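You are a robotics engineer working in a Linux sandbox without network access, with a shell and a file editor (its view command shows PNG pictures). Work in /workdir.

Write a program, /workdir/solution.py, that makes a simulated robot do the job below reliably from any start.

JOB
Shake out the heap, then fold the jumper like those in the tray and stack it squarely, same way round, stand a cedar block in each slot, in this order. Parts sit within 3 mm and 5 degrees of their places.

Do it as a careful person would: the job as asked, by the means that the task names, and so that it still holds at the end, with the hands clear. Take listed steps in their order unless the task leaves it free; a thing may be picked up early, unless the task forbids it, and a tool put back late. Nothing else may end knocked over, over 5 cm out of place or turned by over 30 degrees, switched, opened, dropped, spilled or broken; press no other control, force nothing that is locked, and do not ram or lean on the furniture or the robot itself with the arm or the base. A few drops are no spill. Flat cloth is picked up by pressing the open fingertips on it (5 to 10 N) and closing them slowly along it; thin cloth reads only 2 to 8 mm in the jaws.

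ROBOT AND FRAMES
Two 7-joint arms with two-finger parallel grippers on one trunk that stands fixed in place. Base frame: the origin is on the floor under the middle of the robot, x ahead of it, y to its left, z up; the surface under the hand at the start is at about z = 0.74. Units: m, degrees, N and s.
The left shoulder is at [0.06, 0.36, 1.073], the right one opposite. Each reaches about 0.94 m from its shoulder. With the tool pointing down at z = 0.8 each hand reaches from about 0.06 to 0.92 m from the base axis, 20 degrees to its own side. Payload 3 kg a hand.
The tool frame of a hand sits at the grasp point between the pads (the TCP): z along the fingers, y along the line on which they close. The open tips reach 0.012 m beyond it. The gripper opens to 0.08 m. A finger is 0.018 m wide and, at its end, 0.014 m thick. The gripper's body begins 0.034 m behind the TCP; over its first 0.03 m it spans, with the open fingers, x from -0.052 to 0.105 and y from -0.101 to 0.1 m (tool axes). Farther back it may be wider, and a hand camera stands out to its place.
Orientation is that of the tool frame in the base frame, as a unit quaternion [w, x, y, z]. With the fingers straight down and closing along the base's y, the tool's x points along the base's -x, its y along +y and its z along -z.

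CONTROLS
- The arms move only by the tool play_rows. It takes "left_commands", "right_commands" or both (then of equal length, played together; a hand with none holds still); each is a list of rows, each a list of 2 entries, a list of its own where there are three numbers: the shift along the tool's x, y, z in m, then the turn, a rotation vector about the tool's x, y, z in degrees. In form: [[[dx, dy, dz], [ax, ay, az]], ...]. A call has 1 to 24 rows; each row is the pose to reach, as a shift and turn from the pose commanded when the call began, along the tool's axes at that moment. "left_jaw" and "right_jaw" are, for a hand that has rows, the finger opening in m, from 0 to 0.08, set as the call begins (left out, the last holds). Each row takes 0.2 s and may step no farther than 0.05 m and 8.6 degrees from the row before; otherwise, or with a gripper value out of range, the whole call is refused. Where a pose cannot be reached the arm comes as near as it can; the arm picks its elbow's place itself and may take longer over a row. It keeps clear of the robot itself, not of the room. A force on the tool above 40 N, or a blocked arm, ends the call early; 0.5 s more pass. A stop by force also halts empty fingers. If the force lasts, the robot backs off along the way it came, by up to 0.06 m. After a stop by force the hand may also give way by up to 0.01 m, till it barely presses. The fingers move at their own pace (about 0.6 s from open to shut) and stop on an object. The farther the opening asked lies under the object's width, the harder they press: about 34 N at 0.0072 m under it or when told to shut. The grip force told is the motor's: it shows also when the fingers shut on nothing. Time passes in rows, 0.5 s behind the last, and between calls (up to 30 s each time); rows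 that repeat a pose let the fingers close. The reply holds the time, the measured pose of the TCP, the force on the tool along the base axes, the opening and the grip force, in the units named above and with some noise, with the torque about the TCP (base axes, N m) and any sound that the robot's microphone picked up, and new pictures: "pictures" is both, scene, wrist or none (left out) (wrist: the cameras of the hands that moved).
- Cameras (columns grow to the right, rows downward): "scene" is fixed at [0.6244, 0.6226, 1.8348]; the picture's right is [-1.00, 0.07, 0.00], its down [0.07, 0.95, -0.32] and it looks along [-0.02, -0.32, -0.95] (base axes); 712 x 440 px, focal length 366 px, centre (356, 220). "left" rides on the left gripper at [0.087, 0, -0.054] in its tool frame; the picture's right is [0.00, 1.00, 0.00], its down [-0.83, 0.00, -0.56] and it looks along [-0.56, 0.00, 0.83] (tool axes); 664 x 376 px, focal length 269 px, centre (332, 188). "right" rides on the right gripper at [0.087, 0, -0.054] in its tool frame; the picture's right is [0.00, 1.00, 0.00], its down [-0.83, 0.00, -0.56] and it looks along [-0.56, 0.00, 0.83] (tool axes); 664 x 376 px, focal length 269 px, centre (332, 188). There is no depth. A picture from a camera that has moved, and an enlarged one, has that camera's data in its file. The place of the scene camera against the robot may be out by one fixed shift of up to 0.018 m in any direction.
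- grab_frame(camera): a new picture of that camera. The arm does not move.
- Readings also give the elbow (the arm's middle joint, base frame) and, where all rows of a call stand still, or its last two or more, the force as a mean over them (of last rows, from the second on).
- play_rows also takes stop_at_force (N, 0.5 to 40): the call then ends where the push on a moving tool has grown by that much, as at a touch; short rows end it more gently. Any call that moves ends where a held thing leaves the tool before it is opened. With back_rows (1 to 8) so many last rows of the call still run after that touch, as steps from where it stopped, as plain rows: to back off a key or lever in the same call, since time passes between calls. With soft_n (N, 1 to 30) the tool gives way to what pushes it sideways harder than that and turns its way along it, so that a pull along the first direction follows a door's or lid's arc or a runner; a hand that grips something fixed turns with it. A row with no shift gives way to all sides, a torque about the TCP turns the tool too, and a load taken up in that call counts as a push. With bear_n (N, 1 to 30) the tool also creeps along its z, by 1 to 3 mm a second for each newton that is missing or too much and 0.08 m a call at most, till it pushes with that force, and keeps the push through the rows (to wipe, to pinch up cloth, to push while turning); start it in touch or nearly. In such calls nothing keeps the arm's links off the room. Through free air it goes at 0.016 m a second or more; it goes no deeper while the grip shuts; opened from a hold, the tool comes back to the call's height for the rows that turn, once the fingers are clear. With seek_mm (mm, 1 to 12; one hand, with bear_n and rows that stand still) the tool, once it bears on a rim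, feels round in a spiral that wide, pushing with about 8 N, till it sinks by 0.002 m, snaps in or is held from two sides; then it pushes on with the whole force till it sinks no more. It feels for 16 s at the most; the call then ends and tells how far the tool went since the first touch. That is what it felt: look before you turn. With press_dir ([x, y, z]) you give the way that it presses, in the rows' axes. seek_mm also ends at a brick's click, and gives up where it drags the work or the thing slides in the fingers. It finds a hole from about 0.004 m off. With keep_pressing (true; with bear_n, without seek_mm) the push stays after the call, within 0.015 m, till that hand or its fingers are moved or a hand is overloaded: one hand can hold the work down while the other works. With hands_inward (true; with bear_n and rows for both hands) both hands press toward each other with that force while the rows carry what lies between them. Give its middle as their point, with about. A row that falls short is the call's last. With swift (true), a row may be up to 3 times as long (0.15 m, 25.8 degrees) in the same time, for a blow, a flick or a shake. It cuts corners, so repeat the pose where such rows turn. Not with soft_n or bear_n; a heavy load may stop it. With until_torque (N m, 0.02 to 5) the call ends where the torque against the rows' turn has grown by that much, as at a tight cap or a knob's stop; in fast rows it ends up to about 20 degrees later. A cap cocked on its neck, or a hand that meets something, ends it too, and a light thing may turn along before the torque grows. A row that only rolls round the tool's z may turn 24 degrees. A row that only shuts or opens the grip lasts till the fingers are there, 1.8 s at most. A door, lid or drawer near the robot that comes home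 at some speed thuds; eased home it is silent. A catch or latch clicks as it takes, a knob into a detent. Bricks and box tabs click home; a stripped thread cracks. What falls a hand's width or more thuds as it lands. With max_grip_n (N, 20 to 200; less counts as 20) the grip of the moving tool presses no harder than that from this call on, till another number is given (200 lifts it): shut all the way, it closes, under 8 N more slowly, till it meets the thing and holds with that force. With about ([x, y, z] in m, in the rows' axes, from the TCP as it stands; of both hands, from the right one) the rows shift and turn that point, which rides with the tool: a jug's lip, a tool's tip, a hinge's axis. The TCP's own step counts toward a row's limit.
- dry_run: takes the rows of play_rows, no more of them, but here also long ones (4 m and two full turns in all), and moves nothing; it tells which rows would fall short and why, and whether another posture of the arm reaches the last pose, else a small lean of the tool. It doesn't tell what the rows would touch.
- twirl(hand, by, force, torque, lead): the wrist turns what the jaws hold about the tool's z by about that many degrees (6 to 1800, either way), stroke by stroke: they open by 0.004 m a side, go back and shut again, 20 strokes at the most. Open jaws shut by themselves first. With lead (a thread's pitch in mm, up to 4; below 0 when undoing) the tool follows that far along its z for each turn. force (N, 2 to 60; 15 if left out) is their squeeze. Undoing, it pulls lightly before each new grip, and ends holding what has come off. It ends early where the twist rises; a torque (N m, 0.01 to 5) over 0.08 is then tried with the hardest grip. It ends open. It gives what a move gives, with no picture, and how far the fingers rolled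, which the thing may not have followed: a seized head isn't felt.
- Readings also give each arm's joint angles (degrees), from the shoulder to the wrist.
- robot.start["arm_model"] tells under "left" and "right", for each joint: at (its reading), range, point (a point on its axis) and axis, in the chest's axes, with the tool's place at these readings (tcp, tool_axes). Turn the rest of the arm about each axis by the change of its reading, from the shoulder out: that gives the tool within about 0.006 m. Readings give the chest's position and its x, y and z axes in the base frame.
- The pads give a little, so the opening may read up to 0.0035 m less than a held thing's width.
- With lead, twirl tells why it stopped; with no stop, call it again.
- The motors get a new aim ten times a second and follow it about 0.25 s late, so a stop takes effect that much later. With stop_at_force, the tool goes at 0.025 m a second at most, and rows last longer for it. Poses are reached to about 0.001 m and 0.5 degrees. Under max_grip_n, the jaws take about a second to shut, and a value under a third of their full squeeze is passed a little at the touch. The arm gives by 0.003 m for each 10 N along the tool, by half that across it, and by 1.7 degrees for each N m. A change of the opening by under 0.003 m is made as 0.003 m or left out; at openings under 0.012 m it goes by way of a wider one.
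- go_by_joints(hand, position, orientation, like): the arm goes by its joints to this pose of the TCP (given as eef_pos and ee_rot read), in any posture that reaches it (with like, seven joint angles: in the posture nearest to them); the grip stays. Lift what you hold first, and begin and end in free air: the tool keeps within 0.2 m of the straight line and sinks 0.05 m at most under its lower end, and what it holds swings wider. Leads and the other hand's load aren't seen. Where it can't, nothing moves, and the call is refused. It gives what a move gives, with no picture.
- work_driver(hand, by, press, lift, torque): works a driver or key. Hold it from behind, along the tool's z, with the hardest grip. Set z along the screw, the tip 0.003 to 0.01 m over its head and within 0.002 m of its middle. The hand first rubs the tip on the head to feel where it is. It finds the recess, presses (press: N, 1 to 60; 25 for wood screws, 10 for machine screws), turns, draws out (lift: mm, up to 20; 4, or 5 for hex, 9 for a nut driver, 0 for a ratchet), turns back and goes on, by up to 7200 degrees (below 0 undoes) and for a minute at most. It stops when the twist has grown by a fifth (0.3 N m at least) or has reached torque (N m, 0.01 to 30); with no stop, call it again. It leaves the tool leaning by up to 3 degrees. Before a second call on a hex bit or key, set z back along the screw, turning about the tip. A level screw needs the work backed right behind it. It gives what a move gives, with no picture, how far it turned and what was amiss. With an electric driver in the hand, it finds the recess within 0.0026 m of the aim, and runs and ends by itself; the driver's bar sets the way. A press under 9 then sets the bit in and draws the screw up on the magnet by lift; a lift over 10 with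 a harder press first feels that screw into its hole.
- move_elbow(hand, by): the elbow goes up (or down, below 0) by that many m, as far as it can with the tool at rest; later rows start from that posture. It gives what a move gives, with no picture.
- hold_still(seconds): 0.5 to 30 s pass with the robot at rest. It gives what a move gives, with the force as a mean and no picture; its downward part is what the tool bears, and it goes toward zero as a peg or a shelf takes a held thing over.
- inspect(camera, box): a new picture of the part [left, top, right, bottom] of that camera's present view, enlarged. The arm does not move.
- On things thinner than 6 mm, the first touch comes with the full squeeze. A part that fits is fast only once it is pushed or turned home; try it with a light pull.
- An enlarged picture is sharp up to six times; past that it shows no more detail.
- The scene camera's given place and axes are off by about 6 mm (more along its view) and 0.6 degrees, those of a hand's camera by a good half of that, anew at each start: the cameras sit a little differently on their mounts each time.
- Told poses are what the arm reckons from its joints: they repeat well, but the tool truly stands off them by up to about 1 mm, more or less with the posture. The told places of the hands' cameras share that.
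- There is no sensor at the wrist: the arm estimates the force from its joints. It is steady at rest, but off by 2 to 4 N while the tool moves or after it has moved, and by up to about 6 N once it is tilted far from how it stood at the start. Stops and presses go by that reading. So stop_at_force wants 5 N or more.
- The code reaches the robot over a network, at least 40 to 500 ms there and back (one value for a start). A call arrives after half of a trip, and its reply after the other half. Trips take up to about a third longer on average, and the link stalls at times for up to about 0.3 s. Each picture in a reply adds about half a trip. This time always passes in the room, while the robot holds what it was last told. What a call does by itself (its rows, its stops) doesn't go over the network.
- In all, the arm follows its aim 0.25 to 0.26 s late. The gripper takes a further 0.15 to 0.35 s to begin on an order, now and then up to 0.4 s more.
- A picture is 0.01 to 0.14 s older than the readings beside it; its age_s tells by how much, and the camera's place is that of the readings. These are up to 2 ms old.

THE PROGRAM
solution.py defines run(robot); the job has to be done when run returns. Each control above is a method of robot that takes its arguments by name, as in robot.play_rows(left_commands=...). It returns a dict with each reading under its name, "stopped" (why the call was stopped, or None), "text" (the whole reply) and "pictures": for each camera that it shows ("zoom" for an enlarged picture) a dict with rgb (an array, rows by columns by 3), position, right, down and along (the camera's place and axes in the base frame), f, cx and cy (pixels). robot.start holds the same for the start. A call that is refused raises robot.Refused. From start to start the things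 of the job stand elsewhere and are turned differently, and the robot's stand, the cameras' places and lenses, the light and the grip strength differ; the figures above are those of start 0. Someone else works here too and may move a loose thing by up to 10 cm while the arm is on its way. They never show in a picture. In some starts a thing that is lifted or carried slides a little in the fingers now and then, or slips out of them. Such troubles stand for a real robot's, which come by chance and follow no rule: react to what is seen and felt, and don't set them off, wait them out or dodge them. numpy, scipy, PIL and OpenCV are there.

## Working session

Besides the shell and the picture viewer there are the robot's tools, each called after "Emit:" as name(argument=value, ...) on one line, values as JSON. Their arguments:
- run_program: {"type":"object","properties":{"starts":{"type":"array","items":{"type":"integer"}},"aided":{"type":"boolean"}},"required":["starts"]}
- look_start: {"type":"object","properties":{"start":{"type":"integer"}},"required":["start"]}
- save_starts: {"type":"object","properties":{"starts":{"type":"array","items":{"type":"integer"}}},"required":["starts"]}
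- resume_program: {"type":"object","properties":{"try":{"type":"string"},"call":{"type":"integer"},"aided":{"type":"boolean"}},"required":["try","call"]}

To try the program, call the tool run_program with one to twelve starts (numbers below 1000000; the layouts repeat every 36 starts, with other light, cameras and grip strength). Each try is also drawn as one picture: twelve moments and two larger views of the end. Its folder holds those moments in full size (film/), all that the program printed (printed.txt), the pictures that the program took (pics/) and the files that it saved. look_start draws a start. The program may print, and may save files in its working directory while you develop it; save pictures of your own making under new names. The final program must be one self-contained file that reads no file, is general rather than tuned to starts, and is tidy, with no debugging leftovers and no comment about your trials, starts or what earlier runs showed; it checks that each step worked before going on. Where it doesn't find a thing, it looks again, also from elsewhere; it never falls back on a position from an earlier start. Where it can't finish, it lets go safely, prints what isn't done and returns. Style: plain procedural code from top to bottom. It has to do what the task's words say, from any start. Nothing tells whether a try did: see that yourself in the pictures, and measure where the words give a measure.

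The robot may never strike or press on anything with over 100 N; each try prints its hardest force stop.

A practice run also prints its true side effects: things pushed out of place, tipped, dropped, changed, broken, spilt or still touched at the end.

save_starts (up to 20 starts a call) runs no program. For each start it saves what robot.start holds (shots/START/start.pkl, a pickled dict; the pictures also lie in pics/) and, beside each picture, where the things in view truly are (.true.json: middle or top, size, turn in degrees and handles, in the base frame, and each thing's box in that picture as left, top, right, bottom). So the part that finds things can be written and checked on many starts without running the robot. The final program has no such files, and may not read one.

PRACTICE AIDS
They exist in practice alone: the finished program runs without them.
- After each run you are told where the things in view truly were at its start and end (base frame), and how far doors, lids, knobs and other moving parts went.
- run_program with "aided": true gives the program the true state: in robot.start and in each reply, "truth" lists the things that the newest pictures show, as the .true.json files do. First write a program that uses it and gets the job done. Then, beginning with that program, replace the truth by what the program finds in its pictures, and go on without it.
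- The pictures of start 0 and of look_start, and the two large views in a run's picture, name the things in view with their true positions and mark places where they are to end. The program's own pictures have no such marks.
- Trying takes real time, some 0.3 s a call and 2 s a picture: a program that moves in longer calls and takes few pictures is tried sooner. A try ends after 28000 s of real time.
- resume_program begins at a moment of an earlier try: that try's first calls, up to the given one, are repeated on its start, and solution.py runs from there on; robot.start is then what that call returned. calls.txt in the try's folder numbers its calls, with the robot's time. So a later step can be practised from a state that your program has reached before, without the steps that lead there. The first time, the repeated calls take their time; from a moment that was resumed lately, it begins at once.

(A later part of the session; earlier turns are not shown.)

```bash
cd /workdir && cat src/clothvision.py src/survey.py
```

```text
# ---------------------------------------------------------------- seeing the jumper
# The jumper's own x runs from its collar to its hem. A map is a grid of points and a mask.

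LENGTH = 0.345
FLANK = np.array([[0.035, 0.155], [0.135, 0.15], [LENGTH, 0.128]])      # shoulder, armpit, hem corner


def cloth_map(picture, centre, half=(0.3, 0.5)):
    """The largest blue patch on the table, outside the tray."""
    points = grid(centre, half, TABLE + 0.004, CELL)
    blue = (sample(picture, is_blue(picture), points) > 0.5) & (points[..., 0] < STATE["home"][0] + 0.58)
    blue &= (abs(own(STATE["tray"], points)) > TRAY_HALF + 0.01).any(-1)
    labels = ndimage.label(ndimage.binary_closing(ndimage.binary_opening(blue), iterations=2))[0]
    sizes = np.bincount(labels.ravel(), minlength=2)[1:]
    if sizes.max() * CELL ** 2 < 0.006:
        raise Trouble("the jumper is not to be seen")
    return points[..., :2], labels == np.argmax(sizes) + 1


def cloth_tip(cloth, way):
    """The narrow end that sticks out most this way: a point just inside it, and where it points."""
    points, mask = cloth
    inside = ndimage.distance_transform_edt(mask) * CELL
    radius = min(0.03, 0.8 * inside.max())
    reached = ndimage.distance_transform_edt(inside < radius) * CELL <= radius
    depth = np.zeros(mask.shape)
    for k in range(200):
        depth += CELL * (mask & ~reached)
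        shape = cv2.getStructuringElement((cv2.MORPH_CROSS, cv2.MORPH_RECT)[k % 2], (3, 3))
        reached = (cv2.dilate(reached.astype(np.uint8), shape) > 0) & mask
    labels, count = ndimage.label(depth > 0, np.ones((3, 3)))
    ends = []
    for k in range(1, count + 1):
        part, deep = points[labels == k], depth[labels == k]
        end = part[deep > deep.max() - 0.022].mean(0)
        ends.append((end @ way + 3 * min(deep.max(), 0.03), end))
    if not ends:
        raise Trouble("no end of the jumper sticks out")
    end = max(ends, key=lambda scored: scored[0])[1]
    return end, unit(end - points[mask & (np.linalg.norm(points - end, axis=-1) < 0.07)].mean(0))


def hem_corners(cloth):
    """The corners of the edge that lies nearest to the robot, for each hand."""
    points = cloth[0][cloth[1]]
    points = points[abs(points[:, 1] - points[:, 1].mean()) < 0.17]
    points = points[points[:, 0] < points[:, 0].min() + 0.07]
    return {hand: points[np.argmax(SIDE[hand] * points[:, 1] - points[:, 0])] for hand in HANDS}


def body_outline():
    """Points on the flat body's outline, clear of the collar and the sleeves."""
    lines = [((0.014, 0.07), (0.032, 0.135)), ((0.16, 0.147), (0.33, 0.13)), ((LENGTH, 0.11), (LENGTH, 0.005))]
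    half = np.concatenate([np.linspace(a, b, 12) for a, b in lines])
    return np.concatenate([half, half * [1, -1]])


def fit_body(cloth, guess):
    """The place of the flat jumper, and how far each point of its outline is from the cloth's edge."""
    points, mask = cloth
    distance = (ndimage.distance_transform_edt(~mask) - ndimage.distance_transform_edt(mask)) * CELL

    def misfit(place):
        return ndimage.map_coordinates(distance, (placed(place, body_outline()) - points[0, 0]).T / CELL,
                                       order=1, mode="nearest")

    for tolerance in (0.02, 0.004):
        guess = least_squares(misfit, guess, loss="cauchy", f_scale=tolerance, x_scale=[0.01, 0.01, 3.0]).x
    return guess, misfit(guess)


def front_seam(picture, collar):
    """How clearly the deep seam of the collar's front shows; the collar's x points into the body."""
    grey = np.log(picture["rgb"].astype(np.float32).sum(-1) + 10.0)
    angles = np.radians(np.linspace(-55, 55, 45))
    radii = 0.05 + np.arange(-0.007, 0.0071, 0.0005)
    rays = np.stack([np.cos(angles), np.sin(angles), 0 * angles], -1)[:, None] * radii[:, None]
    best = 0.0
    for x in np.arange(-0.014, 0.01, 0.001):
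        for y in np.arange(-0.01, 0.011, 0.0025):
            shades = sample(picture, grey, placed(collar, rays + [x, y, TABLE + 0.004]))
            dip = np.minimum(shades[:, 8:11].mean(1), shades[:, 18:21].mean(1)) - shades[:, 13:16].mean(1)
            best = max(best, np.percentile(dip, 35))
    return best
def blue_patches(picture, centre, half, z):
    """The blue patches at this height, the largest first: their points and the share of table around."""
    points = grid(centre, half, z, CELL)
    labels, count = ndimage.label(ndimage.binary_opening(sample(picture, is_blue(picture), points) > 0.5))
    green = sample(picture, is_green(picture), points)
    sizes = np.bincount(labels.ravel())[1:] * CELL ** 2
    patches = []
    for k in np.argsort(-sizes)[:(sizes > 0.003).sum()]:
        gap = ndimage.distance_transform_edt(labels != k + 1) * CELL
        patches.append((points[labels == k + 1][:, :2], green[(gap > 0.008) & (gap < 0.018)].mean()))
    return patches


def box_around(points, turn=0.0):
    """The place and the size of the smallest rectangle round the points, turned near the given turn."""
    angle = cv2.minAreaRect((1000 * points).astype(np.float32))[2]
    place = np.array([0.0, 0.0, turn + wrap(angle - turn, 90.0)])
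    low, high = np.percentile(own(place, points), [0.2, 99.8], axis=0)
    return np.r_[placed(place, (low + high) / 2), place[2]], high - low + CELL


def pile_in(picture, centre, half):
    """The place of a blue square that lies on wood, or None."""
    for points, green in blue_patches(picture, centre, half, PILE_TOP - 0.008):
        place, size = box_around(points)
        if green < 0.4 and (abs(size - 0.2) < 0.05).all() and len(points) * CELL ** 2 > 0.7 * size.prod():
            return place
    return None


def find_tray():
    """Finds the tray by its pile, and by the tray's edges how the right camera sits on its mount."""
    for spot in ((0.45, -0.36), (0.45, -0.05), (0.45, -0.65), (0.55, 0.2)):
        pile = pile_in(look("right", spot, 0.55), spot, (0.3, 0.5))
        if pile is None:
            continue
        pictures = [look("right", pile[:2] + [0.02, 0.0], 0.45)]
        pile = pile_in(pictures[0], pile, (0.25, 0.25))
        if pile is None:
            continue
        tray, _, support = fit_tray(pictures, np.r_[placed(pile, (0.025, 0.0)), pile[2]])
        if support > 60:
            pictures += [look("right", placed(tray, (0.135, 0.0)), 0.22, yaw) for yaw in (-70.0, 90.0)]
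            STATE["tray"], STATE["mount"]["right"], _ = fit_tray(pictures, tray, calibrate=True)
            bar = placed(tray, [[x, y, TRAY_TOP] for x in (0.112, 0.154) for y in np.linspace(-0.1, 0.1, 20)])
            STATE["wood"] = np.median([sample(picture, redness(picture), bar) for picture in pictures])
            log("tray", tray, support, STATE["tray"], STATE["mount"]["right"], _)  # dev
            return
    raise Trouble("the tray is not to be seen")


def check_tray():
    """Looks at the tray again; gives the picture and the place of the pile in it."""
    for height in (0.42, 0.55):
        picture = look("right", STATE["tray"][:2], height)
        pile = pile_in(picture, STATE["tray"], (0.3, 0.3))
        guesses = [STATE["tray"]] + ([] if pile is None else [np.r_[placed(pile, (0.025, 0.0)), pile[2]]])
        tray, _, support = max((fit_tray([picture], guess) for guess in guesses), key=lambda fit: fit[2])
        log("check tray", tray, support, pile)  # dev
        if support > 60:
            STATE["tray"] = tray
            return picture, pile
    raise Trouble("the tray is no longer to be seen")


def slide_tray(goal):
    """Slides the tray sideways to a place, with the open fingers against its wall."""
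    for _ in range(4):
        tray = STATE["tray"]
        shift = goal[:2] - tray[:2]
        if abs(own(tray, goal[:2])[1]) < 0.012 and abs(wrap(goal[2] - tray[2])) < 6:
            return
        side = -np.sign(own(tray, goal[:2])[1])
        start, end = (make_pose(placed(place, (0.0, side * (TRAY_HALF[1] + gap))), TABLE + 0.022, place[2] + 90 * side,
                                heading(place[2] - 90 * side) * 25) for place, gap in ((tray, 0.03), (goal, 0.012)))
        end[0] = start[0] + np.clip(end[0] - start[0], -0.2 * abs(shift[1]), 0.2 * abs(shift[1]))
        travel("right", at_height(start, 0.95))
        move({"right": at_height(start, TABLE + 0.06)}, jaw={"right": 0.08})
        if not move({"right": start}, stop_at_force=10)["stopped"]:
            move({"right": end}, step=0.012, hold=1)
            STATE["tray"] = np.r_[end[:2] - placed([0, 0, goal[2]], (0.0, side * (TRAY_HALF[1] + 0.012))), goal[2]]
        back = shifted(pose_of("right"), dy=0.02 * side)
        move({"right": [back, at_height(back, 0.95)]})
        check_tray()
    raise Trouble("the tray does not slide to its place")
```

```bash
cd /workdir && cat src/tray.py src/blockvision.py src/blocks.py
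```

```text
# ---------------------------------------------------------------- the tray
# A place is [x, y, turn]. The tray's own x runs toward its slots.

TRAY_TOP = TABLE + 0.03
TRAY_HALF = np.array([0.16, 0.125])
SLOTS = np.array([[0.1357, 0.0535 * (k - 1.5)] for k in range(4)])
PILE_HALF = 0.092
PILE_TOP = TABLE + 0.059


def placed(place, points):
    """Points of a thing's own frame, in the room; a height stays as it is."""
    way = heading(place[2])
    points = np.array(points, float)
    points[..., :2] = place[:2] + points[..., :2] @ np.array([way, across(way)])
    return points


def own(place, points):
    """Points of the room, in a thing's own frame."""
    way = heading(place[2])
    return (np.asarray(points)[..., :2] - place[:2]) @ np.array([way, across(way)]).T


def rectangle_edge(centre, half, z, spacing):
    """Points along a level rectangle, short of its corners, and the outward normal at each."""
    points, normals = [], []
    for normal in np.array([[1, 0], [0, 1], [-1, 0], [0, -1]]):
        reach = abs(across(normal)) @ half - 0.004
        for along in np.linspace(-reach, reach, int(2 * reach / spacing) + 2):
            points.append(np.r_[centre + normal * half + across(normal) * along, z])
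            normals.append(np.r_[normal, 0.0])
    return np.array(points), np.array(normals)


def tray_edges():
    """The edges of the tray's bright top face, with normals that point off it."""
    holes = [rectangle_edge(slot, np.array([0.0116, 0.0176]), TRAY_TOP - 0.002, 0.005) for slot in SLOTS]
    holes.append(rectangle_edge((-0.025, 0.0), np.array([0.127, 0.1168]), TRAY_TOP, 0.012))
    parts = [rectangle_edge((0.0, 0.0), TRAY_HALF, TRAY_TOP, 0.008)] + [(p, -n) for p, n in holes]
    return np.concatenate([p for p, n in parts]), np.concatenate([n for p, n in parts])


def paleness(rgb):
    return cv2.GaussianBlur(np.log(rgb[..., 0].astype(np.float32) + 12.0), (0, 0), 0.6)


def find_edges(picture, image, points, normals, span):
    """Where the image falls most steeply along each normal: the pixel, its normal, the fall."""
    offsets = np.linspace(-span, span, 41)
    lines = points[:, None] + normals[:, None] * offsets[:, None]
    fall = ndimage.gaussian_filter1d(-np.gradient(sample(picture, image, lines), axis=1), 1.0, axis=1)
    peak = np.argmax(fall, axis=1)
    weight = np.maximum(fall - 0.6 * fall.max(1, keepdims=True), 0) * (abs(np.arange(41) - peak[:, None]) < 6)
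    found = points + normals * (weight @ offsets / (weight.sum(1) + 1e-9))[:, None]
    pixels = project(picture, found)
    tangents = project(picture, found + 0.001 * np.cross(normals, [0.0, 0.0, 1.0])) - pixels
    clear = in_view(picture, lines).all(1) & (abs(peak - 20) < 18)
    return pixels, unit(across(tangents.T).T), clear * fall.max(1) * 20 / span


def fit_tray(pictures, place, calibrate=False):
    """The tray's place, the camera's shift on its mount if asked, and how many edge points fit."""
    points, normals = tray_edges()
    images = [paleness(picture["rgb"]) for picture in pictures]
    scale = np.array([0.004] * 3 + [0.007] * 3) * (1.0 if calibrate else 1e-4)
    values = np.r_[place, np.zeros(6)]

    def misfit(values):
        errors = []
        for picture, (pixels, ways, fall) in zip(pictures, edges):
            model = project(corrected(picture, values[3:] * scale), placed(values, points))
            errors.append(((model - pixels) * ways).sum(1)[fall > 80.0])
        return np.concatenate(errors + [0.5 * values[3:], 1e-3 * (values[:3] - place)])

    for span, tolerance in ((0.012, 3.0), (0.008, 1.5), (0.005, 0.7), (0.004, 0.4)):
        edges = [find_edges(corrected(picture, values[3:] * scale), image, placed(values, points),
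                            placed([0, 0, values[2]], normals), span) for picture, image in zip(pictures, images)]
        values = least_squares(misfit, values, loss="cauchy", f_scale=tolerance,
                               x_scale=[0.003] * 2 + [1.0] * 7, max_nfev=12).x
    return values[:3], values[3:] * scale, int((abs(misfit(values)[:-9]) < 1.0).sum())
# ---------------------------------------------------------------- finding the cedar blocks
# A block is its place, the height of its middle, and its size along its own axes.

STANDING = np.array([0.022, 0.034, 0.05])
BLOCK_SIZES = (STANDING, np.array([0.05, 0.034, 0.022]), np.array([0.05, 0.022, 0.034]))
SEATED = np.array([0.022, 0.034, 0.028])        # what shows of a block in its slot
CUBE = np.array([[x, y, z] for x in (-0.5, 0.5) for y in (-0.5, 0.5) for z in (-0.5, 0.5)])
BOARD = TABLE + 0.008                           # the floor of the board and of the slots


def block_corners(values, size):
    return placed(values, CUBE * (size - 0.0008) + [0.0, 0.0, values[3]])


def with_cedar(picture, without=()):
    """The picture with each pixel's distance outside the cedar, leaving out the boxes with these corners."""
    mask = (redness(picture) > STATE["wood"] + 0.14).astype(np.uint8)
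    mask = cv2.morphologyEx(mask, cv2.MORPH_CLOSE, np.ones((3, 3)))
    for corners in without:
        cv2.fillConvexPoly(mask, cv2.convexHull(project(picture, corners).clip(-2000, 2000).astype(np.int32)), 0)
    distance = ndimage.distance_transform_edt(1 - mask) - ndimage.distance_transform_edt(mask)
    return dict(picture, cedar=ndimage.gaussian_filter(distance - 0.5 + mask, 1.0))


def outline(picture, corners):
    """Points of a box's outline, as weights of its corners, and which of them lie in the picture."""
    pixels = project(picture, corners)
    hull = cv2.convexHull(pixels.astype(np.float32), returnPoints=False).ravel()
    weights = []
    for a, b in zip(hull, np.roll(hull, 1)):
        count = np.clip(int(np.linalg.norm(pixels[a] - pixels[b]) / 4), 1, 20)
        weights += [np.eye(8)[a] * s + np.eye(8)[b] * (1 - s) for s in np.linspace(0, 1, count + 2)[1:-1]]
    seen = project(picture, np.array(weights) @ corners)
    return np.array(weights), ((seen > 2) & (seen < np.array(picture["cedar"].shape[::-1]) - 2)).all(1)


def fit_box(pictures, corners_at, guess, spread):
    """The values that lay a box's outline on the cedar's, and the share of the outline that fits."""
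    def errors(steps):
        corners = corners_at(guess + steps * spread)
        return np.concatenate([sample(picture, picture["cedar"], weights[seen] @ corners)
                               for picture, (weights, seen) in zip(pictures, outlines)])

    def misfit(steps):
        error = errors(steps)
        return np.r_[error / np.sqrt(1 + (error / tolerance) ** 2), 1.5 * steps]

    steps = np.zeros(len(guess))
    for tolerance in (6.0, 2.5, 1.2):
        outlines = [outline(picture, corners_at(guess + steps * spread)) for picture in pictures]
        steps = least_squares(misfit, steps, max_nfev=10).x
    return guess + steps * spread, (abs(errors(steps)) < 1.6).sum() / sum(len(seen) for _, seen in outlines)


def fit_block(pictures, place, z, size):
    values, share = fit_box(pictures, lambda v: block_corners(v, size), np.r_[place, z], [0.005, 0.005, 30.0, 0.002])
    return {"place": values[:3], "z": values[3], "size": size, "share": share}


def blocks_in(pictures, centre, half, least):
    """The blocks in this part of the table whose outlines fit these pictures by at least a share."""
    points = grid(centre, half, TABLE + 0.018, CELL)
    seen = np.array([in_view(picture, points) for picture in pictures])
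    red = np.array([sample(picture, picture["cedar"], points) < 0 for picture in pictures])
    left = seen.any(0) & (red | ~seen).all(0) & (points[..., 0] > STATE["home"][0] - 0.17)
    blocks = []
    for _ in range(8):
        depth = ndimage.distance_transform_edt(left) * CELL
        if depth.max() < 0.007:
            break
        spot = points[np.unravel_index(np.argmax(ndimage.gaussian_filter(depth, 3)), depth.shape)][:2]
        floor = TRAY_TOP if (abs(own(STATE["tray"], spot) - [0.131, 0.0]) < [0.035, 0.13]).all() else BOARD - 0.003
        block = max((fit_block(pictures, np.r_[spot, turn], floor + size[2] / 2, size)
                     for size in BLOCK_SIZES for turn in (0.0, 60.0, 120.0)), key=lambda b: b["share"])
        left &= np.linalg.norm(points[..., :2] - spot, axis=-1) > 0.014
        if block["share"] > least:
            left &= (abs(own(block["place"], points)) > block["size"][:2] / 2 + 0.006).any(-1)
            if all(np.linalg.norm(block["place"][:2] - b["place"][:2]) > 0.018 for b in blocks):
                blocks.append(block)
    return blocks
# ---------------------------------------------------------------- standing the blocks
# A hold is a block's middle in the tool's axes and its pitch between the pads.

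CARRY = BOARD + 0.11                    # the TCP with a held block just above standing ones


def holds_block():
    return reading("right", "width") > 0.015 and reading("right", "grip_force") > 10


def slot_place(k):
    return np.r_[placed(STATE["tray"], SLOTS[k]), STATE["tray"][2]]


def free_place():
    """A bare spot beside the tray, turned so that the hand can lie over it."""
    xy = np.array([0.48, max(STATE["tray"][1] + 0.32, -0.1)])
    return np.r_[xy, bearing(xy - SHOULDER["right"][:2]) + 90.0]


def empty_slots():
    """Looks at the slots and tells in which of them no block stands."""
    picture = with_cedar(look("right", placed(STATE["tray"], (0.125, 0.0)), 0.22, STATE["tray"][2] + 150))
    tray, _, support = fit_tray([picture], STATE["tray"])
    if support < 40:
        check_tray()
        picture = with_cedar(look("right", placed(STATE["tray"], (0.125, 0.0)), 0.22, STATE["tray"][2] + 90))
        tray = fit_tray([picture], STATE["tray"])[0]
    STATE["tray"] = tray
    fits = [fit_block([picture], slot_place(k), TRAY_TOP + SEATED[2] / 2, SEATED) for k in range(4)]
    log("slots", tray, support, [(round(f["share"], 2), np.round(own(slot_place(k), f["place"][:2]), 4), round(f["z"], 4)) for k, f in enumerate(fits)])  # dev
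    return [k for k, fit in enumerate(fits) if fit["share"] < 0.4 or abs(wrap(fit["place"][2] - tray[2])) > 12
            or np.linalg.norm(fit["place"][:2] - slot_place(k)[:2]) > 0.006]


def find_blocks(spots, empty):
    """The loose blocks at the first of these spots that has any; blocks that lie askew come last."""
    seated = [block_corners(np.r_[slot_place(k), TRAY_TOP + SEATED[2] / 2], SEATED + 0.006)
              for k in range(4) if k not in empty]
    views = []
    for spot in spots:
        views.append([with_cedar(look("right", spot + [dx, 0.0], 0.33, 90.0), seated) for dx in (-0.09, 0.05)])
        blocks = blocks_in(views[-1], spot, (0.22, 0.15), 0.55)
        log("blocks", blocks)  # dev
        if blocks:
            return blocks
    for spot, pictures in zip(spots, views):
        blocks = blocks_in(pictures, spot, (0.22, 0.15), 0.3)
        if blocks:
            return blocks
    raise Trouble("no more blocks are to be seen")


def clearance(pose, opening, points):
    """How far these points keep from the open fingers and from the gripper's body."""
    x, y, z = rotation(pose).inv().apply(points - pose[:3]).T
    fingers = np.max([abs(x) - 0.009, abs(abs(y) - opening / 2 - 0.008) - 0.008, z - 0.012], axis=0)
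    body = np.max([abs(x - 0.0265) - 0.0785, abs(y) - 0.1, z + 0.034], axis=0)
    return min(fingers.min(), body.min() + 0.002)


def top_edge(place, size, z):
    return placed(place, rectangle_edge(np.zeros(2), size[:2] / 2, z, 0.004)[0])


def best_grip(blocks, empty):
    """The block that is best taken next, the pose for it, and its width between the pads."""
    fixed = [top_edge(slot_place(k), STANDING, BOARD + 0.05) for k in range(4) if k not in empty]
    fixed += [top_edge(STATE["tray"], 2 * TRAY_HALF, TRAY_TOP), top_edge(STATE["pile"], np.full(2, 0.2), 0.83)]
    choices = []
    for block in blocks:
        points = np.concatenate(fixed + [top_edge(b["place"], b["size"], b["z"] + b["size"][2] / 2)
                                         for b in blocks if b is not block])
        xy, turn, size = block["place"][:2], block["place"][2], block["size"]
        sides = [(size[1], turn + 90, 0.0 if size is STANDING else 0.006)]
        sides += [(size[0], turn, 0.009)] if size is STANDING else []
        for width, closing, handicap in sides:
            for yaw in jaw_yaws("right", xy, heading(closing)):
                for depth in (0.005, -0.002):
                    pose = within_reach("right", make_pose(xy, block["z"] + size[2] / 2 - depth, yaw))
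                    room = min(clearance(pose, width + 0.012, points), 0.005)
                    score = room - handicap + 0.3 * depth - 5e-6 * abs(yaw - 150) - 2e-4 * np.linalg.norm(pose[4:])
                    choices.append((score, block, pose, width))
    return max(choices, key=lambda choice: choice[0])[1:]


def grip_block(pose, width):
    """Comes down on a block from just above it, shuts on it and lifts it."""
    move({"right": shifted(pose, dz=0.022)}, jaw={"right": width + 0.012})
    move({"right": pose}, stop_at_force=8)
    if pose_of("right")[2] > pose[2] + 0.005:
        raise Trouble("a finger met something beside the block")
    set_jaws({"right": 0.0}, max_grip_n=35)
    if not holds_block():
        raise Trouble("the block is not between the pads")
    move({"right": at_height(pose, max(CARRY, pose[2] + 0.03))}, step=0.03)


def pick_block(block, pose, width):
    """Checks from close by that the block is still there and picks it up; gives the hold."""
    travel("right", at_height(pose, 0.93))
    move({"right": shifted(pose, dz=0.045)}, hold=1, jaw={"right": 0.06}, pictures="wrist")
    snap(picture_of("right"))  # dev
    seen = fit_block([with_cedar(picture_of("right"))], block["place"], block["z"], block["size"])
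    log("pick", block, seen, pose, width)  # dev
    if seen["share"] < 0.55 * block["share"] or np.linalg.norm(seen["place"][:2] - block["place"][:2]) > 0.007:
        raise Trouble("the block is no longer where it stood")
    grip_block(shifted(pose, *(seen["place"][:2] - block["place"][:2]) / 2), width)
    return np.array([0.0, 0.0, pose[2] - block["z"], pose[4:] @ heading(pose[3])])


def held_corners(hold):
    corners = Rotation.from_rotvec([0.0, hold[3], 0.0], degrees=True).apply(CUBE * (STANDING - 0.0008))
    return reading("right", "eef_pos") + tool_turn("right").apply(hold[:3] + corners)


def measure_hold(hold):
    """Where the block sits between the pads now."""
    picture = with_cedar(picture_of("right"))
    snap(picture_of("right"))  # dev
    fits = [fit_box([picture], held_corners, hold + [0.0, 0.0, dz, pitch], np.array([0.003, 0.001, 0.003, 2.0]))
            for dz, pitch in ((0.0, 0.0), (0.006, 0.0), (0.003, 12.0), (0.003, -12.0))]
    hold, share = max(fits, key=lambda fit: round(fit[1], 1))
    log("hold", hold, share, reading("right", "width"))  # dev
    if share < 0.4 or abs(hold[3]) > 16:
        raise Trouble("the block sits askew in the fingers")
    return hold


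def upright_pose(place, floor, hold):
    """The pose at which the held block stands upright at a place."""
    pose = make_pose(place, floor + STANDING[2] / 2, place[2], heading(place[2]) * hold[3])
    pose[:3] -= rotation(pose).apply(hold[:3])
    return pose


def release_block():
    """Opens just enough to be free of the block and rises."""
    set_jaws({"right": min(reading("right", "width") + 0.009, 0.08)})
    move({"right": [shifted(pose_of("right"), dz=0.025), at_height(pose_of("right"), 0.9)]}, step=0.025)


def set_aside():
    """Sets the held block down on the bare table."""
    place = free_place()
    pose = make_pose(place, CARRY + 0.01, place[2])
    beyond = make_pose((max(pose_of("right")[0], STATE["tray"][0] + 0.16), place[1] - 0.1), pose[2], place[2])
    move({"right": [at_height(pose_of("right"), pose[2]), beyond, pose, at_height(pose, 0.81)]})
    move({"right": at_height(pose, TOUCH + 0.002)}, stop_at_force=7)
    release_block()


def stand_up():
    """Takes the block that lies at the free place near one end and tips it onto the other."""
    place = free_place()
    way = heading(place[2])
    pose = make_pose(place[:2] - 0.014 * way, TABLE + 0.016, place[2], 19 * way)
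    width = reading("right", "width") - 0.008
    move({"right": shifted(pose, dz=0.07)}, jaw={"right": width + 0.012})
    grip_block(pose, width)
    tipped = make_pose(place, 0.88, place[2], -62 * way)
    move({"right": [tipped, at_height(tipped, 0.805)]})
    move({"right": at_height(tipped, TABLE + 0.037)}, stop_at_force=7)
    set_jaws({"right": 0.06})
    back = shifted(pose_of("right"), *(0.04 * way), 0.025)
    move({"right": [back, at_height(back, 0.9), make_pose(back, 0.93, place[2])]})


def insert_block(k, hold):
    """Puts the held block into a slot, by one picture of both."""
    for _ in range(3):
        hover = upright_pose(slot_place(k) + [0, 0, 180], TRAY_TOP + 0.012, hold)
        move({"right": [at_height(hover, max(CARRY, pose_of("right")[2])), shifted(hover, dz=0.025)]})
        move({"right": hover}, hold=1, stop_at_force=8, pictures="wrist")
        hold = measure_hold(hold)
        tray, _, support = fit_tray([picture_of("right")], STATE["tray"])
        log("hover", tray, support)  # dev
        if support > 30:
            STATE["tray"] = tray
        home = upright_pose(slot_place(k) + [0, 0, 180], BOARD, hold)
        move({"right": [shifted(home, dz=0.028), shifted(home, dz=-0.001)]}, stop_at_force=8)
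        if 0.004 < pose_of("right")[2] - home[2] < 0.027 and holds_block():
            play({"right": [None] * 3}, bear_n=8, seek_mm=3)
            log("seek")  # dev
        log("in", pose_of("right") - home)  # dev
        if pose_of("right")[2] < home[2] + 0.008:
            release_block()
            return
        move({"right": at_height(pose_of("right"), CARRY)})
    raise Trouble("the block does not go into its slot")


def stand_blocks():
    """Stands a cedar block in each slot; one that lies or is hemmed in goes by way of the bare table."""
    travel("right", view_pose("right", STATE["tray"], 0.3, 90.0))
    board = placed(STATE["home"], (0.27, 0.0))
    spots = [board, board + [0.0, 0.2], board - [0.0, 0.2], free_place()[:2], STATE["tray"][:2] + [0.1, 0.0]]
    empty, blocks, first = empty_slots(), [], []
    for _ in range(16):
        blocks = blocks or find_blocks(first + spots, empty)
        block, pose, width = best_grip(blocks, empty)
        blocks, first = [other for other in blocks if other is not block], []
        try:
            hold = pick_block(block, pose, width)
            if block["size"] is STANDING and abs(reading("right", "width") - STANDING[1]) < 0.004:
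                insert_block(empty[0], hold)
            else:
                blocks, first = [], [free_place()[:2]]
                set_aside()
                if block["size"] is not STANDING and block["share"] > 0.55:
                    stand_up()
                continue
        except Trouble as trouble:
            log("trouble", trouble)  # dev
            blocks = []
            if holds_block():
                first = [free_place()[:2]]
                attempt(set_aside)
        empty = empty_slots()
        if not empty:
            return
    raise Trouble("%d slots are still empty" % len(empty))
```

```bash
cd /workdir && cat dev/exp7.py dev/exp6.py dev/exp_common.py dev/b.sh dev/build.py dev/dry.py dev/fake.py dev/sheet.py dev/pick.py dev/lint.py
```

```text
def seq(*L): return {h:[l[h] for l in L] for h in HANDS}
def side_look(tag):
    take(STATE['robot'].grab_frame(camera='scene')); snap(STATE['reply']['pictures']['scene'],tag)
def transfer(kind,cloth,turn):
    V=STATE['v']
    if STATE['tray'][1]<-0.48: park('left'); slide_tray(np.r_[STATE['tray'][0],-0.41,0.0])
    park('left'); pile=STATE['pile']=check_tray()[1]; log('pile',pile,thing('folded jumper'))
    box,size=box_around(cloth[0][cloth[1]],turn); log('box',box,size)
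    top=PILE_TOP-0.002; A=0.07; L=16
    def at(u,z): return side_by_side(pile,u,A,top+z,L)
    def here(u,z): return side_by_side(box,u,A,TABLE+z)
    if kind=='b':
        g=here(0.03-size[0]/2,0); come_over(g); pinch(g,0.04,0.008)
        move(seq(here(-0.09,0.12),here(0.05,0.26),here(0.12,0.42)),step=0.035); check_hold(HANDS)
        move(seq(at(0.105,0.37)),step=0.03,hold=4); side_look('hang')
        move(seq(at(0.105,0.31),at(0.08,0.29),at(-0.01,0.2),at(-0.085,0.14),at(-0.03,0.125),at(0.03,0.085),at(0.062,0.022)),step=0.025,hold=1)
    else:
        d=1 if kind=='a2' else -1; inset=V['inset']
        g=here(d*(size[0]/2-inset),0); come_over(g); pinch(g,V['opening'],0.016)
        move(seq(here(d*0.04,0.08),here(-d*0.04,0.15),here(-d*0.07,0.27)),step=0.03); check_hold(HANDS)
        move(seq(at(-d*0.1,0.22)),step=0.03,hold=4); side_look('hang')
        move(seq(at(-d*0.1,0.155),at(-d*0.05,0.135),at(d*0.02,0.075),at(d*(0.088-inset),0.012)),step=0.02,hold=1)
    rep('put'); check_hold(HANDS); let_go(HANDS,V['opening'])
    move({h:at_height(pose_of(h),0.95) for h in HANDS}); park('left')
    pic=look('right',pile,0.3); snap(pic,'end'); log('end',thing('blue jumper'),thing('folded jumper'))
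    snap(look('right',pile,0.25,90),'end2')
D=[(0.29,0.045)]; W=[(0.235,0.11),(0.29,0.045)]
def var(T,sleeve,hy,ho,inset=0.02,opening=0.06): return dict(T=T,sleeve=sleeve,hem_yaw=hy,hem_open=ho,inset=inset,opening=opening)
VAR={0:var('a2',D,90,0.03),34:var('a1',W,90,0.06),1:var('a2',W,45,0.03),9:var('b',D,45,0.06),2:var('a2',D,90,0.06,0.012,0.045),13:var('a1',D,45,0.03,0.012,0.045),
     21:var('a2',W,45,0.06,0.03,0.08),17:var('b',W,90,0.06),15:var('a2',D,45,0.03,0.03,0.05),28:var('a1',W,90,0.03,0.03,0.05),12:var('b',D,90,0.03),22:var('a2',W,90,0.06)}
def run(robot):
    STATE.update(robot=robot,reply=robot.start,yaw={'left':0.0,'right':0.0},mount={h:np.zeros(6) for h in HANDS}); t0=time.time()
    V=STATE['v']=VAR[which(robot)]
    try:
        find_tray(); STATE['home']=STATE['tray'].copy(); choose_bench(); log('bench',STATE['bench'])
        place,cloth=shake_out()
        for side in (1.0,-1.0): attempt(fold_side,place,side,cloth)
        cloth=tuck_in(place)
        if V['T']!='b':
            fold_in_half(cloth,place[2]); cloth=see_jumper(placed(place,(0.26,0)),0.35); snap(picture_of('left'),'pack')
        transfer(V['T'],cloth,place[2])
    except Exception:
        import traceback; print(traceback.format_exc()[-400:])
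    print('t',STATE['reply']['t'],'real',int(time.time()-t0))
def run(robot):
    STATE.update(robot=robot,reply=robot.start,yaw={'left':0.0,'right':0.0},mount={h:np.zeros(6) for h in HANDS}); t0=time.time()
    try:
        find_tray(); STATE['home']=STATE['tray'].copy(); x0,y0=STATE['tray'][:2]
        STATE['middle']=float(np.clip(0,y0+0.44,y0+0.52))
        pic=look('left',(x0+0.3,y0+0.74),0.45); look('left',(x0+0.3,y0+0.68),0.25); travel('left',rest_pose('left'))
        if y0<-0.44: slide_tray(np.r_[x0,-0.41,0.0])
        STATE['pile']=check_tray()[1]; log('pile',STATE['pile'],thing('folded jumper'))
        stand_blocks()
        slide_tray(STATE['home'])
        travel('right',rest_pose('right'))
    except Exception:
        import traceback; print(traceback.format_exc()[-700:])
    print('t',STATE['reply']['t'],'real',int(time.time()-t0))
import time, json, pickle
STARTS=__STARTS__
def fmt(x):
    if isinstance(x,np.ndarray): return str(np.round(x,4).tolist())
    if isinstance(x,(float,np.floating)): return '%.4f'%x
    if isinstance(x,dict): return '{'+', '.join('%s: %s'%(k,fmt(v)) for k,v in x.items())+'}'
    if isinstance(x,(list,tuple)): return '['+', '.join(fmt(v) for v in x)+']'
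    return str(x)
def log(*a):
    with open('log.txt','a') as f: f.write('%6.1f %s\n'%(STATE['reply']['t'],' '.join(fmt(x) for x in a)))
def which(robot):
    p=np.array(robot.start['left_eef_pos']+robot.start['right_eef_pos'])
    return min(STARTS,key=lambda s:np.abs(np.array(STARTS[s])-p).sum())
def thing(name,r=None): return [t for t in (r or STATE['reply']).get('truth',[]) if t['name']==name]
def trace(paths,options):
    r=STATE['reply']; STATE['calls']=STATE.get('calls',0)+1
    short=[l for l in r['text'].split('\n') if 'out of reach' in l or 'sound' in l]
    import sys; f=sys._getframe(2); names=[]
    while f and len(names)<3: names.append(f.f_code.co_name); f=f.f_back
    with open('trace.txt','a') as o:
        o.write('%3d %6.1f %s n%d %s'%(STATE['calls'],r['t'],'<'.join(names),len(next(iter(paths.values()))),{k:v for k,v in options.items() if 'commands' not in k}))
        for h in paths: o.write(' | %s %s F%s w%.4f q%s'%(h[0],np.round(pose_of(h),3).tolist()[:3]+np.round(pose_of(h)[3:]).astype(int).tolist(),r[h+'_ft_force'],r[h+'_width'],np.round(r[h+'_joint angles']).astype(int).tolist()))
        o.write(' %s %s\n'%('STOP '+r['stopped'][:110] if r['stopped'] else '','SHORT %s'%short if short else ''))
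def rep(tag):
    r=STATE['reply']; log(tag,r['stopped'],*[f"{h[0]}:{r[h+'_eef_pos']} F{r[h+'_ft_force']} w{r[h+'_width']}" for h in HANDS])
def snap(pic,tag=None,**more):
    import sys
    f=sys._getframe(1)
    while tag is None:
        if f.f_code.co_name not in ('look','<listcomp>','<dictcomp>'): tag=f.f_code.co_name
        f=f.f_back
    k=STATE['snap']=STATE.get('snap',0)+1
    pickle.dump(dict(more,tag=tag,pic=pic,truth=STATE['reply'].get('truth'),t=STATE['reply']['t'],tray=STATE.get('tray'),poses={h:pose_of(h) for h in HANDS}),open('snap%03d_%s.pkl'%(k,tag),'wb'))
#!/bin/bash
cd /workdir; python3 dev/build.py src/core.py src/tray.py src/survey.py "$@"
import sys,pickle,json,re
ST={};TR={}
for s in range(36):
    d=pickle.load(open(f'/workdir/shots/{s}/start.pkl','rb')); ST[s]=d['left_eef_pos']+d['right_eef_pos']
    T={t['name']:t for c in ['scene','left','right'] for t in json.load(open(f'/workdir/shots/{s}/pics/000_{c}.true.json'))['things']}
    if 'woollens tray' in T: TR[s]=T['woollens tray']['centre'][:2]
    elif 'cedar block board' in T: c=T['cedar block board']['centre']; TR[s]=[round(c[0]-0.26,3),round(c[1]-0.01,3)]
final='--final' in sys.argv
t=''.join(open(f).read().rstrip()+'\n\n\n' for f in sys.argv[1:] if not f.startswith('--')).replace('__STARTS__',repr(ST)).replace('__TRAYS__',repr(TR))
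if final: t=''.join(l for l in t.splitlines(True) if not l.rstrip().endswith('# dev'))
open('/workdir/solution.py','w').write(t.rstrip()+'\n'); compile(t,'s','exec')
# dry rehearsal of solution.py with synthetic cloth maps: Python errors, reach, body height
import sys,os,json,re; sys.path.insert(0,'/workdir/dev'); os.chdir('/workdir/tmp')
from fake import *; import cv2
TR=eval(os.popen("cd /workdir; python3 - <<'X'\nimport re\nexec(open('dev/build.py').read().split('final=')[0]); print(TR)\nX").read())
for st in map(int,sys.argv[1:]):
    G={}; exec(open('/workdir/solution.py').read(),G); S=G['STATE']; x0,y0=TR.get(st,(.482,-.36))
    pic=dict(pickle.load(open(f'/workdir/shots/{st}/start.pkl','rb'))['pictures']['left'])
    rob=Fake(st,pic); G['snap']=lambda *a,**k:None; worst={}
    def names():
        f=sys._getframe(1); N=[]
        while f: N.append(f.f_code.co_name); f=f.f_back
        return N
    def trace(paths,options):
        N=[n for n in names()[1:] if n not in('play','move','travel','trace','attempt','set_jaws','let_go','pinch','carry','come_over','park','see_jumper','<dictcomp>')][0]
        for h,P in paths.items():
            for p in list(P)+[G['pose_of'](h)]:
                if p is None: continue
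                w=worst.setdefault(N+h[0],[0,0,9,999]); w[:]=[max(w[0],np.linalg.norm(p[4:])),max(w[1],G['overreach'](h,p)),min(w[2],G['body_height'](p)),min(w[3],G['wrist_room'](h,p,p[3]))]
    G['trace']=trace
    def ft(): S['tray']=np.r_[x0,y0,0.]; S['wood']=0
    G['find_tray']=ft; G['check_tray']=lambda:(pic,np.r_[S['tray'][:2]-[0.026,0],0.])
    def sl(goal): S['tray']=goal
    G['slide_tray']=sl; G['front_seam']=lambda *a:0.0
    def cm(picture,centre,half=(0.3,0.5)):
        N=names(); P=G['grid'](centre,half,0.744,0.002)[...,:2]; b=S['bench']; m=np.zeros(P.shape[:2],np.uint8)
        def poly(Q): cv2.fillPoly(m,[((np.array(Q)-P[0,0])/0.002)[:,::-1].astype(np.int32)],1)
        def sym(Q,o): Q=np.array(Q); poly(np.r_[Q,Q[::-1]*[1,-1]]+o)
        F=b+[-0.135,0]
        if 'take_end' in N: c=np.array([x0+0.37,y0+0.74]); poly(c+[[.1,.1],[.1,-.1],[.01,-.1],[.01,-.125],[-.01,-.125],[-.01,-.1],[-.1,-.1],[-.1,.1]])
        elif 'drape' in N: poly([[.48,b[1]-.17],[.52,b[1]-.17],[.6,b[1]+.3],[.4,b[1]+.3]])
        elif 'open_by_hem' in N: sym([[-.21,.128],[0,.15]],b)
        elif 'shake_out' in N or 'fold_side' in N: sym([[0,.05],[.035,.155],[.27,.35],[.3,.31],[.135,.15],[.345,.128]],F)
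        elif 'tuck_in' in N: sym([[0,.09],[.345,.09]],F)
        else: sym([[.175,.09],[.35,.09]],F)
        return P,m>0
    G['cloth_map']=cm
    if 'VAR' in G and st not in G['VAR']: G['VAR'][st]=list(G['VAR'].values())[0]
    if 'stand_blocks' in G: G['stand_blocks']=lambda:None
    print('==',st,x0,y0); G['run'](rob)
    print('  ',rob.calls,'calls;',' '.join('%s:%d/%d/%d/%d'%(k,w[0],1000*w[1],1000*(w[2]-0.74),w[3]) for k,w in worst.items() if w[0]>22 or w[1]>0.001 or w[2]<0.748 or w[3]<20))
# kinematic stand-in that only checks row limits and call formats
import numpy as np,pickle,json,copy
from scipy.spatial.transform import Rotation as R
class Fake:
    class Refused(Exception): pass
    def __init__(s,n,pic=None,truth=None):
        s.start=pickle.load(open(f'/workdir/shots/{n}/start.pkl','rb')); T={}
        for c in ['scene','left','right']:
            for t in json.load(open(f'/workdir/shots/{n}/pics/000_{c}.true.json'))['things']: T[(t['name'],tuple(t['centre']))]=t
        s.start['truth']=list(T.values()); s.r=copy.deepcopy(s.start); s.pic=pic; s.truth=truth; s.calls=0
    def play_rows(s,**k):
        s.calls+=1; r=copy.deepcopy(s.r); L=set()
        for h in ('left','right'):
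            rows=k.get(h+'_commands')
            if rows is None: assert h+'_jaw' not in k; continue
            L.add(len(rows)); assert 1<=len(rows)<=24; json.dumps(rows)
            p=np.zeros(3); q=R.identity(); f=3 if k.get('swift') else 1
            for a,b in rows:
                assert np.linalg.norm(np.array(a)-p)<=0.05*f,('step',np.linalg.norm(np.array(a)-p)); Q=R.from_rotvec(b,degrees=True)
                assert np.degrees((q.inv()*Q).magnitude())<=8.6*f,'turn'; p=np.array(a); q=Q
            w,x,y,z=r[h+'_ee_rot']; R0=R.from_quat([x,y,z,w]); r[h+'_eef_pos']=(np.array(r[h+'_eef_pos'])+R0.apply(p)).tolist()
            x,y,z,w=(R0*q).as_quat(); r[h+'_ee_rot']=[w,x,y,z]
            if h+'_jaw' in k: r[h+'_width']=max(k[h+'_jaw'],0.003)
        assert len(L)==1; r['text']=''; r['stopped']=None; r['t']+=0.2*L.pop()+0.9
        if s.pic is not None: r['pictures']={c:s.pic for c in ('scene','left','right')}
        if s.truth is not None: r['truth']=s.truth
        s.r=r; return r
    def go_by_joints(s,hand,position,orientation,like=None):
        r=copy.deepcopy(s.r); r[hand+'_eef_pos']=list(position); r[hand+'_ee_rot']=list(orientation); r[hand+'_joint angles']=list(like); r['t']+=3; r['text']=''; r['stopped']=None; s.r=r; return r
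    def grab_frame(s,camera):
        r=copy.deepcopy(s.r); r['pictures']={camera:s.pic}; return r
# sheet.py run starts tags [hx hy res cols]: top views, one start per row
import sys; sys.path.insert(0,'/workdir/dev')
from snaps import *
import re
run=sys.argv[1]; starts=sys.argv[2].split(','); tags=sys.argv[3].split(',')
hx,hy,res=map(float,sys.argv[4:7]) if len(sys.argv)>4 else (0.25,0.25,0.0026)
cols=int(sys.argv[7]) if len(sys.argv)>7 else 10; flow=len(sys.argv)>8
ims=[];lab=[]
for st in starts:
    n=0
    for f in sorted(glob.glob(f'/workdir/runs/{run}_start{st}/snap*.pkl')):
        s=pickle.load(open(f,'rb'))
        if s['tag'] not in tags and tags!=['all']: continue
        j=[t for t in (s['truth'] or []) if t['name']=='blue jumper']
        c=j[0]['centre'] if j else s.get('spot',s['tray'])
        z=0.745 if c[2]<0.78 or not j else 0.81
        try: ims.append(top(s,hx,hy,res,c=c,z=z,grid=0))
        except Exception as e: ims.append(np.zeros((10,10,3),np.uint8))
        lab.append(f"{st} {s['tag'][:9]} {s['t']:.0f}"); n+=1
    while n%cols and not flow: ims.append(np.zeros((10,10,3),np.uint8)); lab.append(''); n+=1
mont(ims,cols,'/workdir/view/a.png',1,lab)
# pick.py run "start@time,..." hx hy res cols : top views of the snaps nearest to those times
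import sys; sys.path.insert(0,'/workdir/dev')
from snaps import *
def get(run,st,t):
    L=snaps(f'/workdir/runs/{run}_start{st}'); return min(L,key=lambda s:abs(s['t']-t))
def J(s): return ([t for t in s['truth'] if t['name']=='blue jumper']+[None])[0]
if __name__=='__main__':
    run=sys.argv[1]; hx,hy,res=map(float,sys.argv[3:6]); ims=[];lab=[]
    for it in sys.argv[2].split(','):
        st,t=it.split('@'); s=get(run,st,float(t)); c=J(s)['centre']
        ims.append(top(s,hx,hy,res,c=c,z=0.745 if c[2]<0.78 else 0.81,grid=0)); lab.append(it)
    mont(ims,int(sys.argv[6]),'/workdir/view/a.png',1,lab)
# undefined global names and unused top-level names
import ast,sys,builtins,symtable
src=open('/workdir/solution.py').read(); st=symtable.symtable(src,'s','exec'); G={s.get_name() for s in st.get_symbols() if s.is_assigned() or s.is_imported() or s.is_namespace()}
used=set()
def walk(t):
    for s in t.get_symbols():
        if s.is_global() and s.is_referenced():
            used.add(s.get_name())
            if s.get_name() not in G and not hasattr(builtins,s.get_name()): print('undefined',s.get_name(),'in',t.get_name())
    for c in t.get_children(): walk(c)
walk(st); print('unused',sorted(G-used-{'run'}))
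```

View /workdir/start0/pics/000_scene.png

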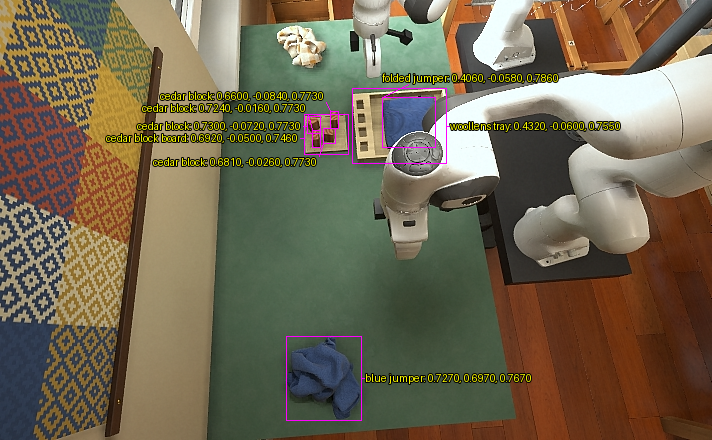

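```bash
cd /workdir && cat dev/snaps.py dev/vis.py dev/mont.py; ls runs/011_start12; python3 dev/pick.py 011 12@105,22@109,22@374,17@116,0@120,9@103,13@114,21@118,15@100,1@117,28@106,34@236 0.25 0.42 0.0018 3
```

```text
import sys,pickle,glob,os; sys.path.insert(0,'/workdir/dev')
from vis import *; from mont import mont
def snaps(d,tags=None):
    L=[pickle.load(open(f,'rb')) for f in sorted(glob.glob(d+'/**/snap*.pkl',recursive=True))]
    return [s for s in L if tags is None or s['tag'] in tags]
def bright(im,t=110):
    m=im[...,0].astype(int)-im[...,1]>8
    v=np.percentile(im[...,0][m],70) if m.sum()>200 else 150
    return np.clip(im*(t*1.5/v),0,255).astype(np.uint8)
def top(s,hx,hy,res=0.0016,c=None,z=0.745,grid=0.05):
    if c is None:
        j=[t for t in s['truth'] if t['name']=='blue jumper']; c=j[0]['centre']
    return bright(ortho(s['pic'],c[0]-hx,c[0]+hx,c[1]-hy,c[1]+hy,z,res,grid))
import json,cv2,numpy as np,glob,os
def load(f):
    c={k:(np.array(v) if isinstance(v,list) else v) for k,v in json.load(open(f[:-4]+'.json')).items()}
    c['rgb']=cv2.imread(f)[:,:,::-1].copy(); return c
def proj(c,P):
    d=np.asarray(P,float)-c['position']; z=d@c['along']
    return np.stack([c['cx']+c['f']*(d@c['right'])/z,c['cy']+c['f']*(d@c['down'])/z],-1)
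def ortho(c,x0,x1,y0,y1,z=0.74,res=0.002,grid=0.1):
    xs=np.arange(x1,x0,-res); ys=np.arange(y1,y0,-res)
    X,Y=np.meshgrid(xs,ys,indexing='ij'); P=np.stack([X,Y,np.full_like(X,z)],-1)
    uv=proj(c,P).astype(np.float32)-0.5
    uv[((P-c['position'])@c['along'])<0.01]=-10
    im=cv2.remap(c['rgb'],uv[...,0],uv[...,1],cv2.INTER_LINEAR)[:,:,::-1].copy()
    if grid:
        for x in np.arange(np.ceil(x0/grid)*grid,x1,grid):
            r=int((x1-x)/res); cv2.putText(im,'%.2f'%x,(0,r),0,0.35,(0,255,255),1)
            for y in np.arange(np.ceil(y0/grid)*grid,y1,grid):
                k=int((y1-y)/res); cv2.drawMarker(im,(k,r),(0,255,255),cv2.MARKER_CROSS,4,1)
        for y in np.arange(np.ceil(y0/grid)*grid,y1,grid): cv2.putText(im,'%.2f'%y,(int((y1-y)/res)-12,im.shape[0]-3),0,0.35,(0,255,255),1)
    return im
import sys, cv2, numpy as np
def mont(files, cols, out, scale=1.0, labels=None):
    ims=[cv2.imread(f) if isinstance(f,str) else f for f in files]
    ims=[cv2.resize(i,None,fx=scale,fy=scale,interpolation=cv2.INTER_AREA if scale<1 else cv2.INTER_CUBIC) for i in ims]
    h=max(i.shape[0] for i in ims); w=max(i.shape[1] for i in ims)
    rows=(len(ims)+cols-1)//cols
    M=np.zeros((rows*h,cols*w,3),np.uint8)
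    for k,i in enumerate(ims):
        r,c=divmod(k,cols); M[r*h:r*h+i.shape[0],c*w:c*w+i.shape[1]]=i
        t=labels[k] if labels else (files[k] if isinstance(files[k],str) else str(k))
        cv2.putText(M,str(t)[-40:],(c*w+4,r*h+14),0,0.45,(0,0,0),3);cv2.putText(M,str(t)[-40:],(c*w+4,r*h+14),0,0.45,(0,255,255),1)
    cv2.imwrite(out,M)
if __name__=='__main__':
    mont(sys.argv[4:],int(sys.argv[2]),sys.argv[1],float(sys.argv[3]))
calls.txt
film
film.png
log.txt
pics
printed.txt
snap001_find_tray.pkl
snap002_find_tray.pkl
snap003_find_tray.pkl
snap004_find_tray.pkl
snap005_see_jumper.pkl
snap006_see_jumper.pkl
snap007_drape.pkl
snap008_see_jumper.pkl
snap009_see_jumper.pkl
snap010_shake_out.pkl
snap011_see_jumper.pkl
snap012_see_jumper.pkl
snap013_see_jumper.pkl
snap014_see_jumper.pkl
snap015_see_jumper.pkl
snap016_check_tray.pkl
snap017_hang.pkl
snap018_transfer.pkl
snap019_end.pkl
snap020_transfer.pkl
snap021_end2.pkl
solution.py
trace.txt
```

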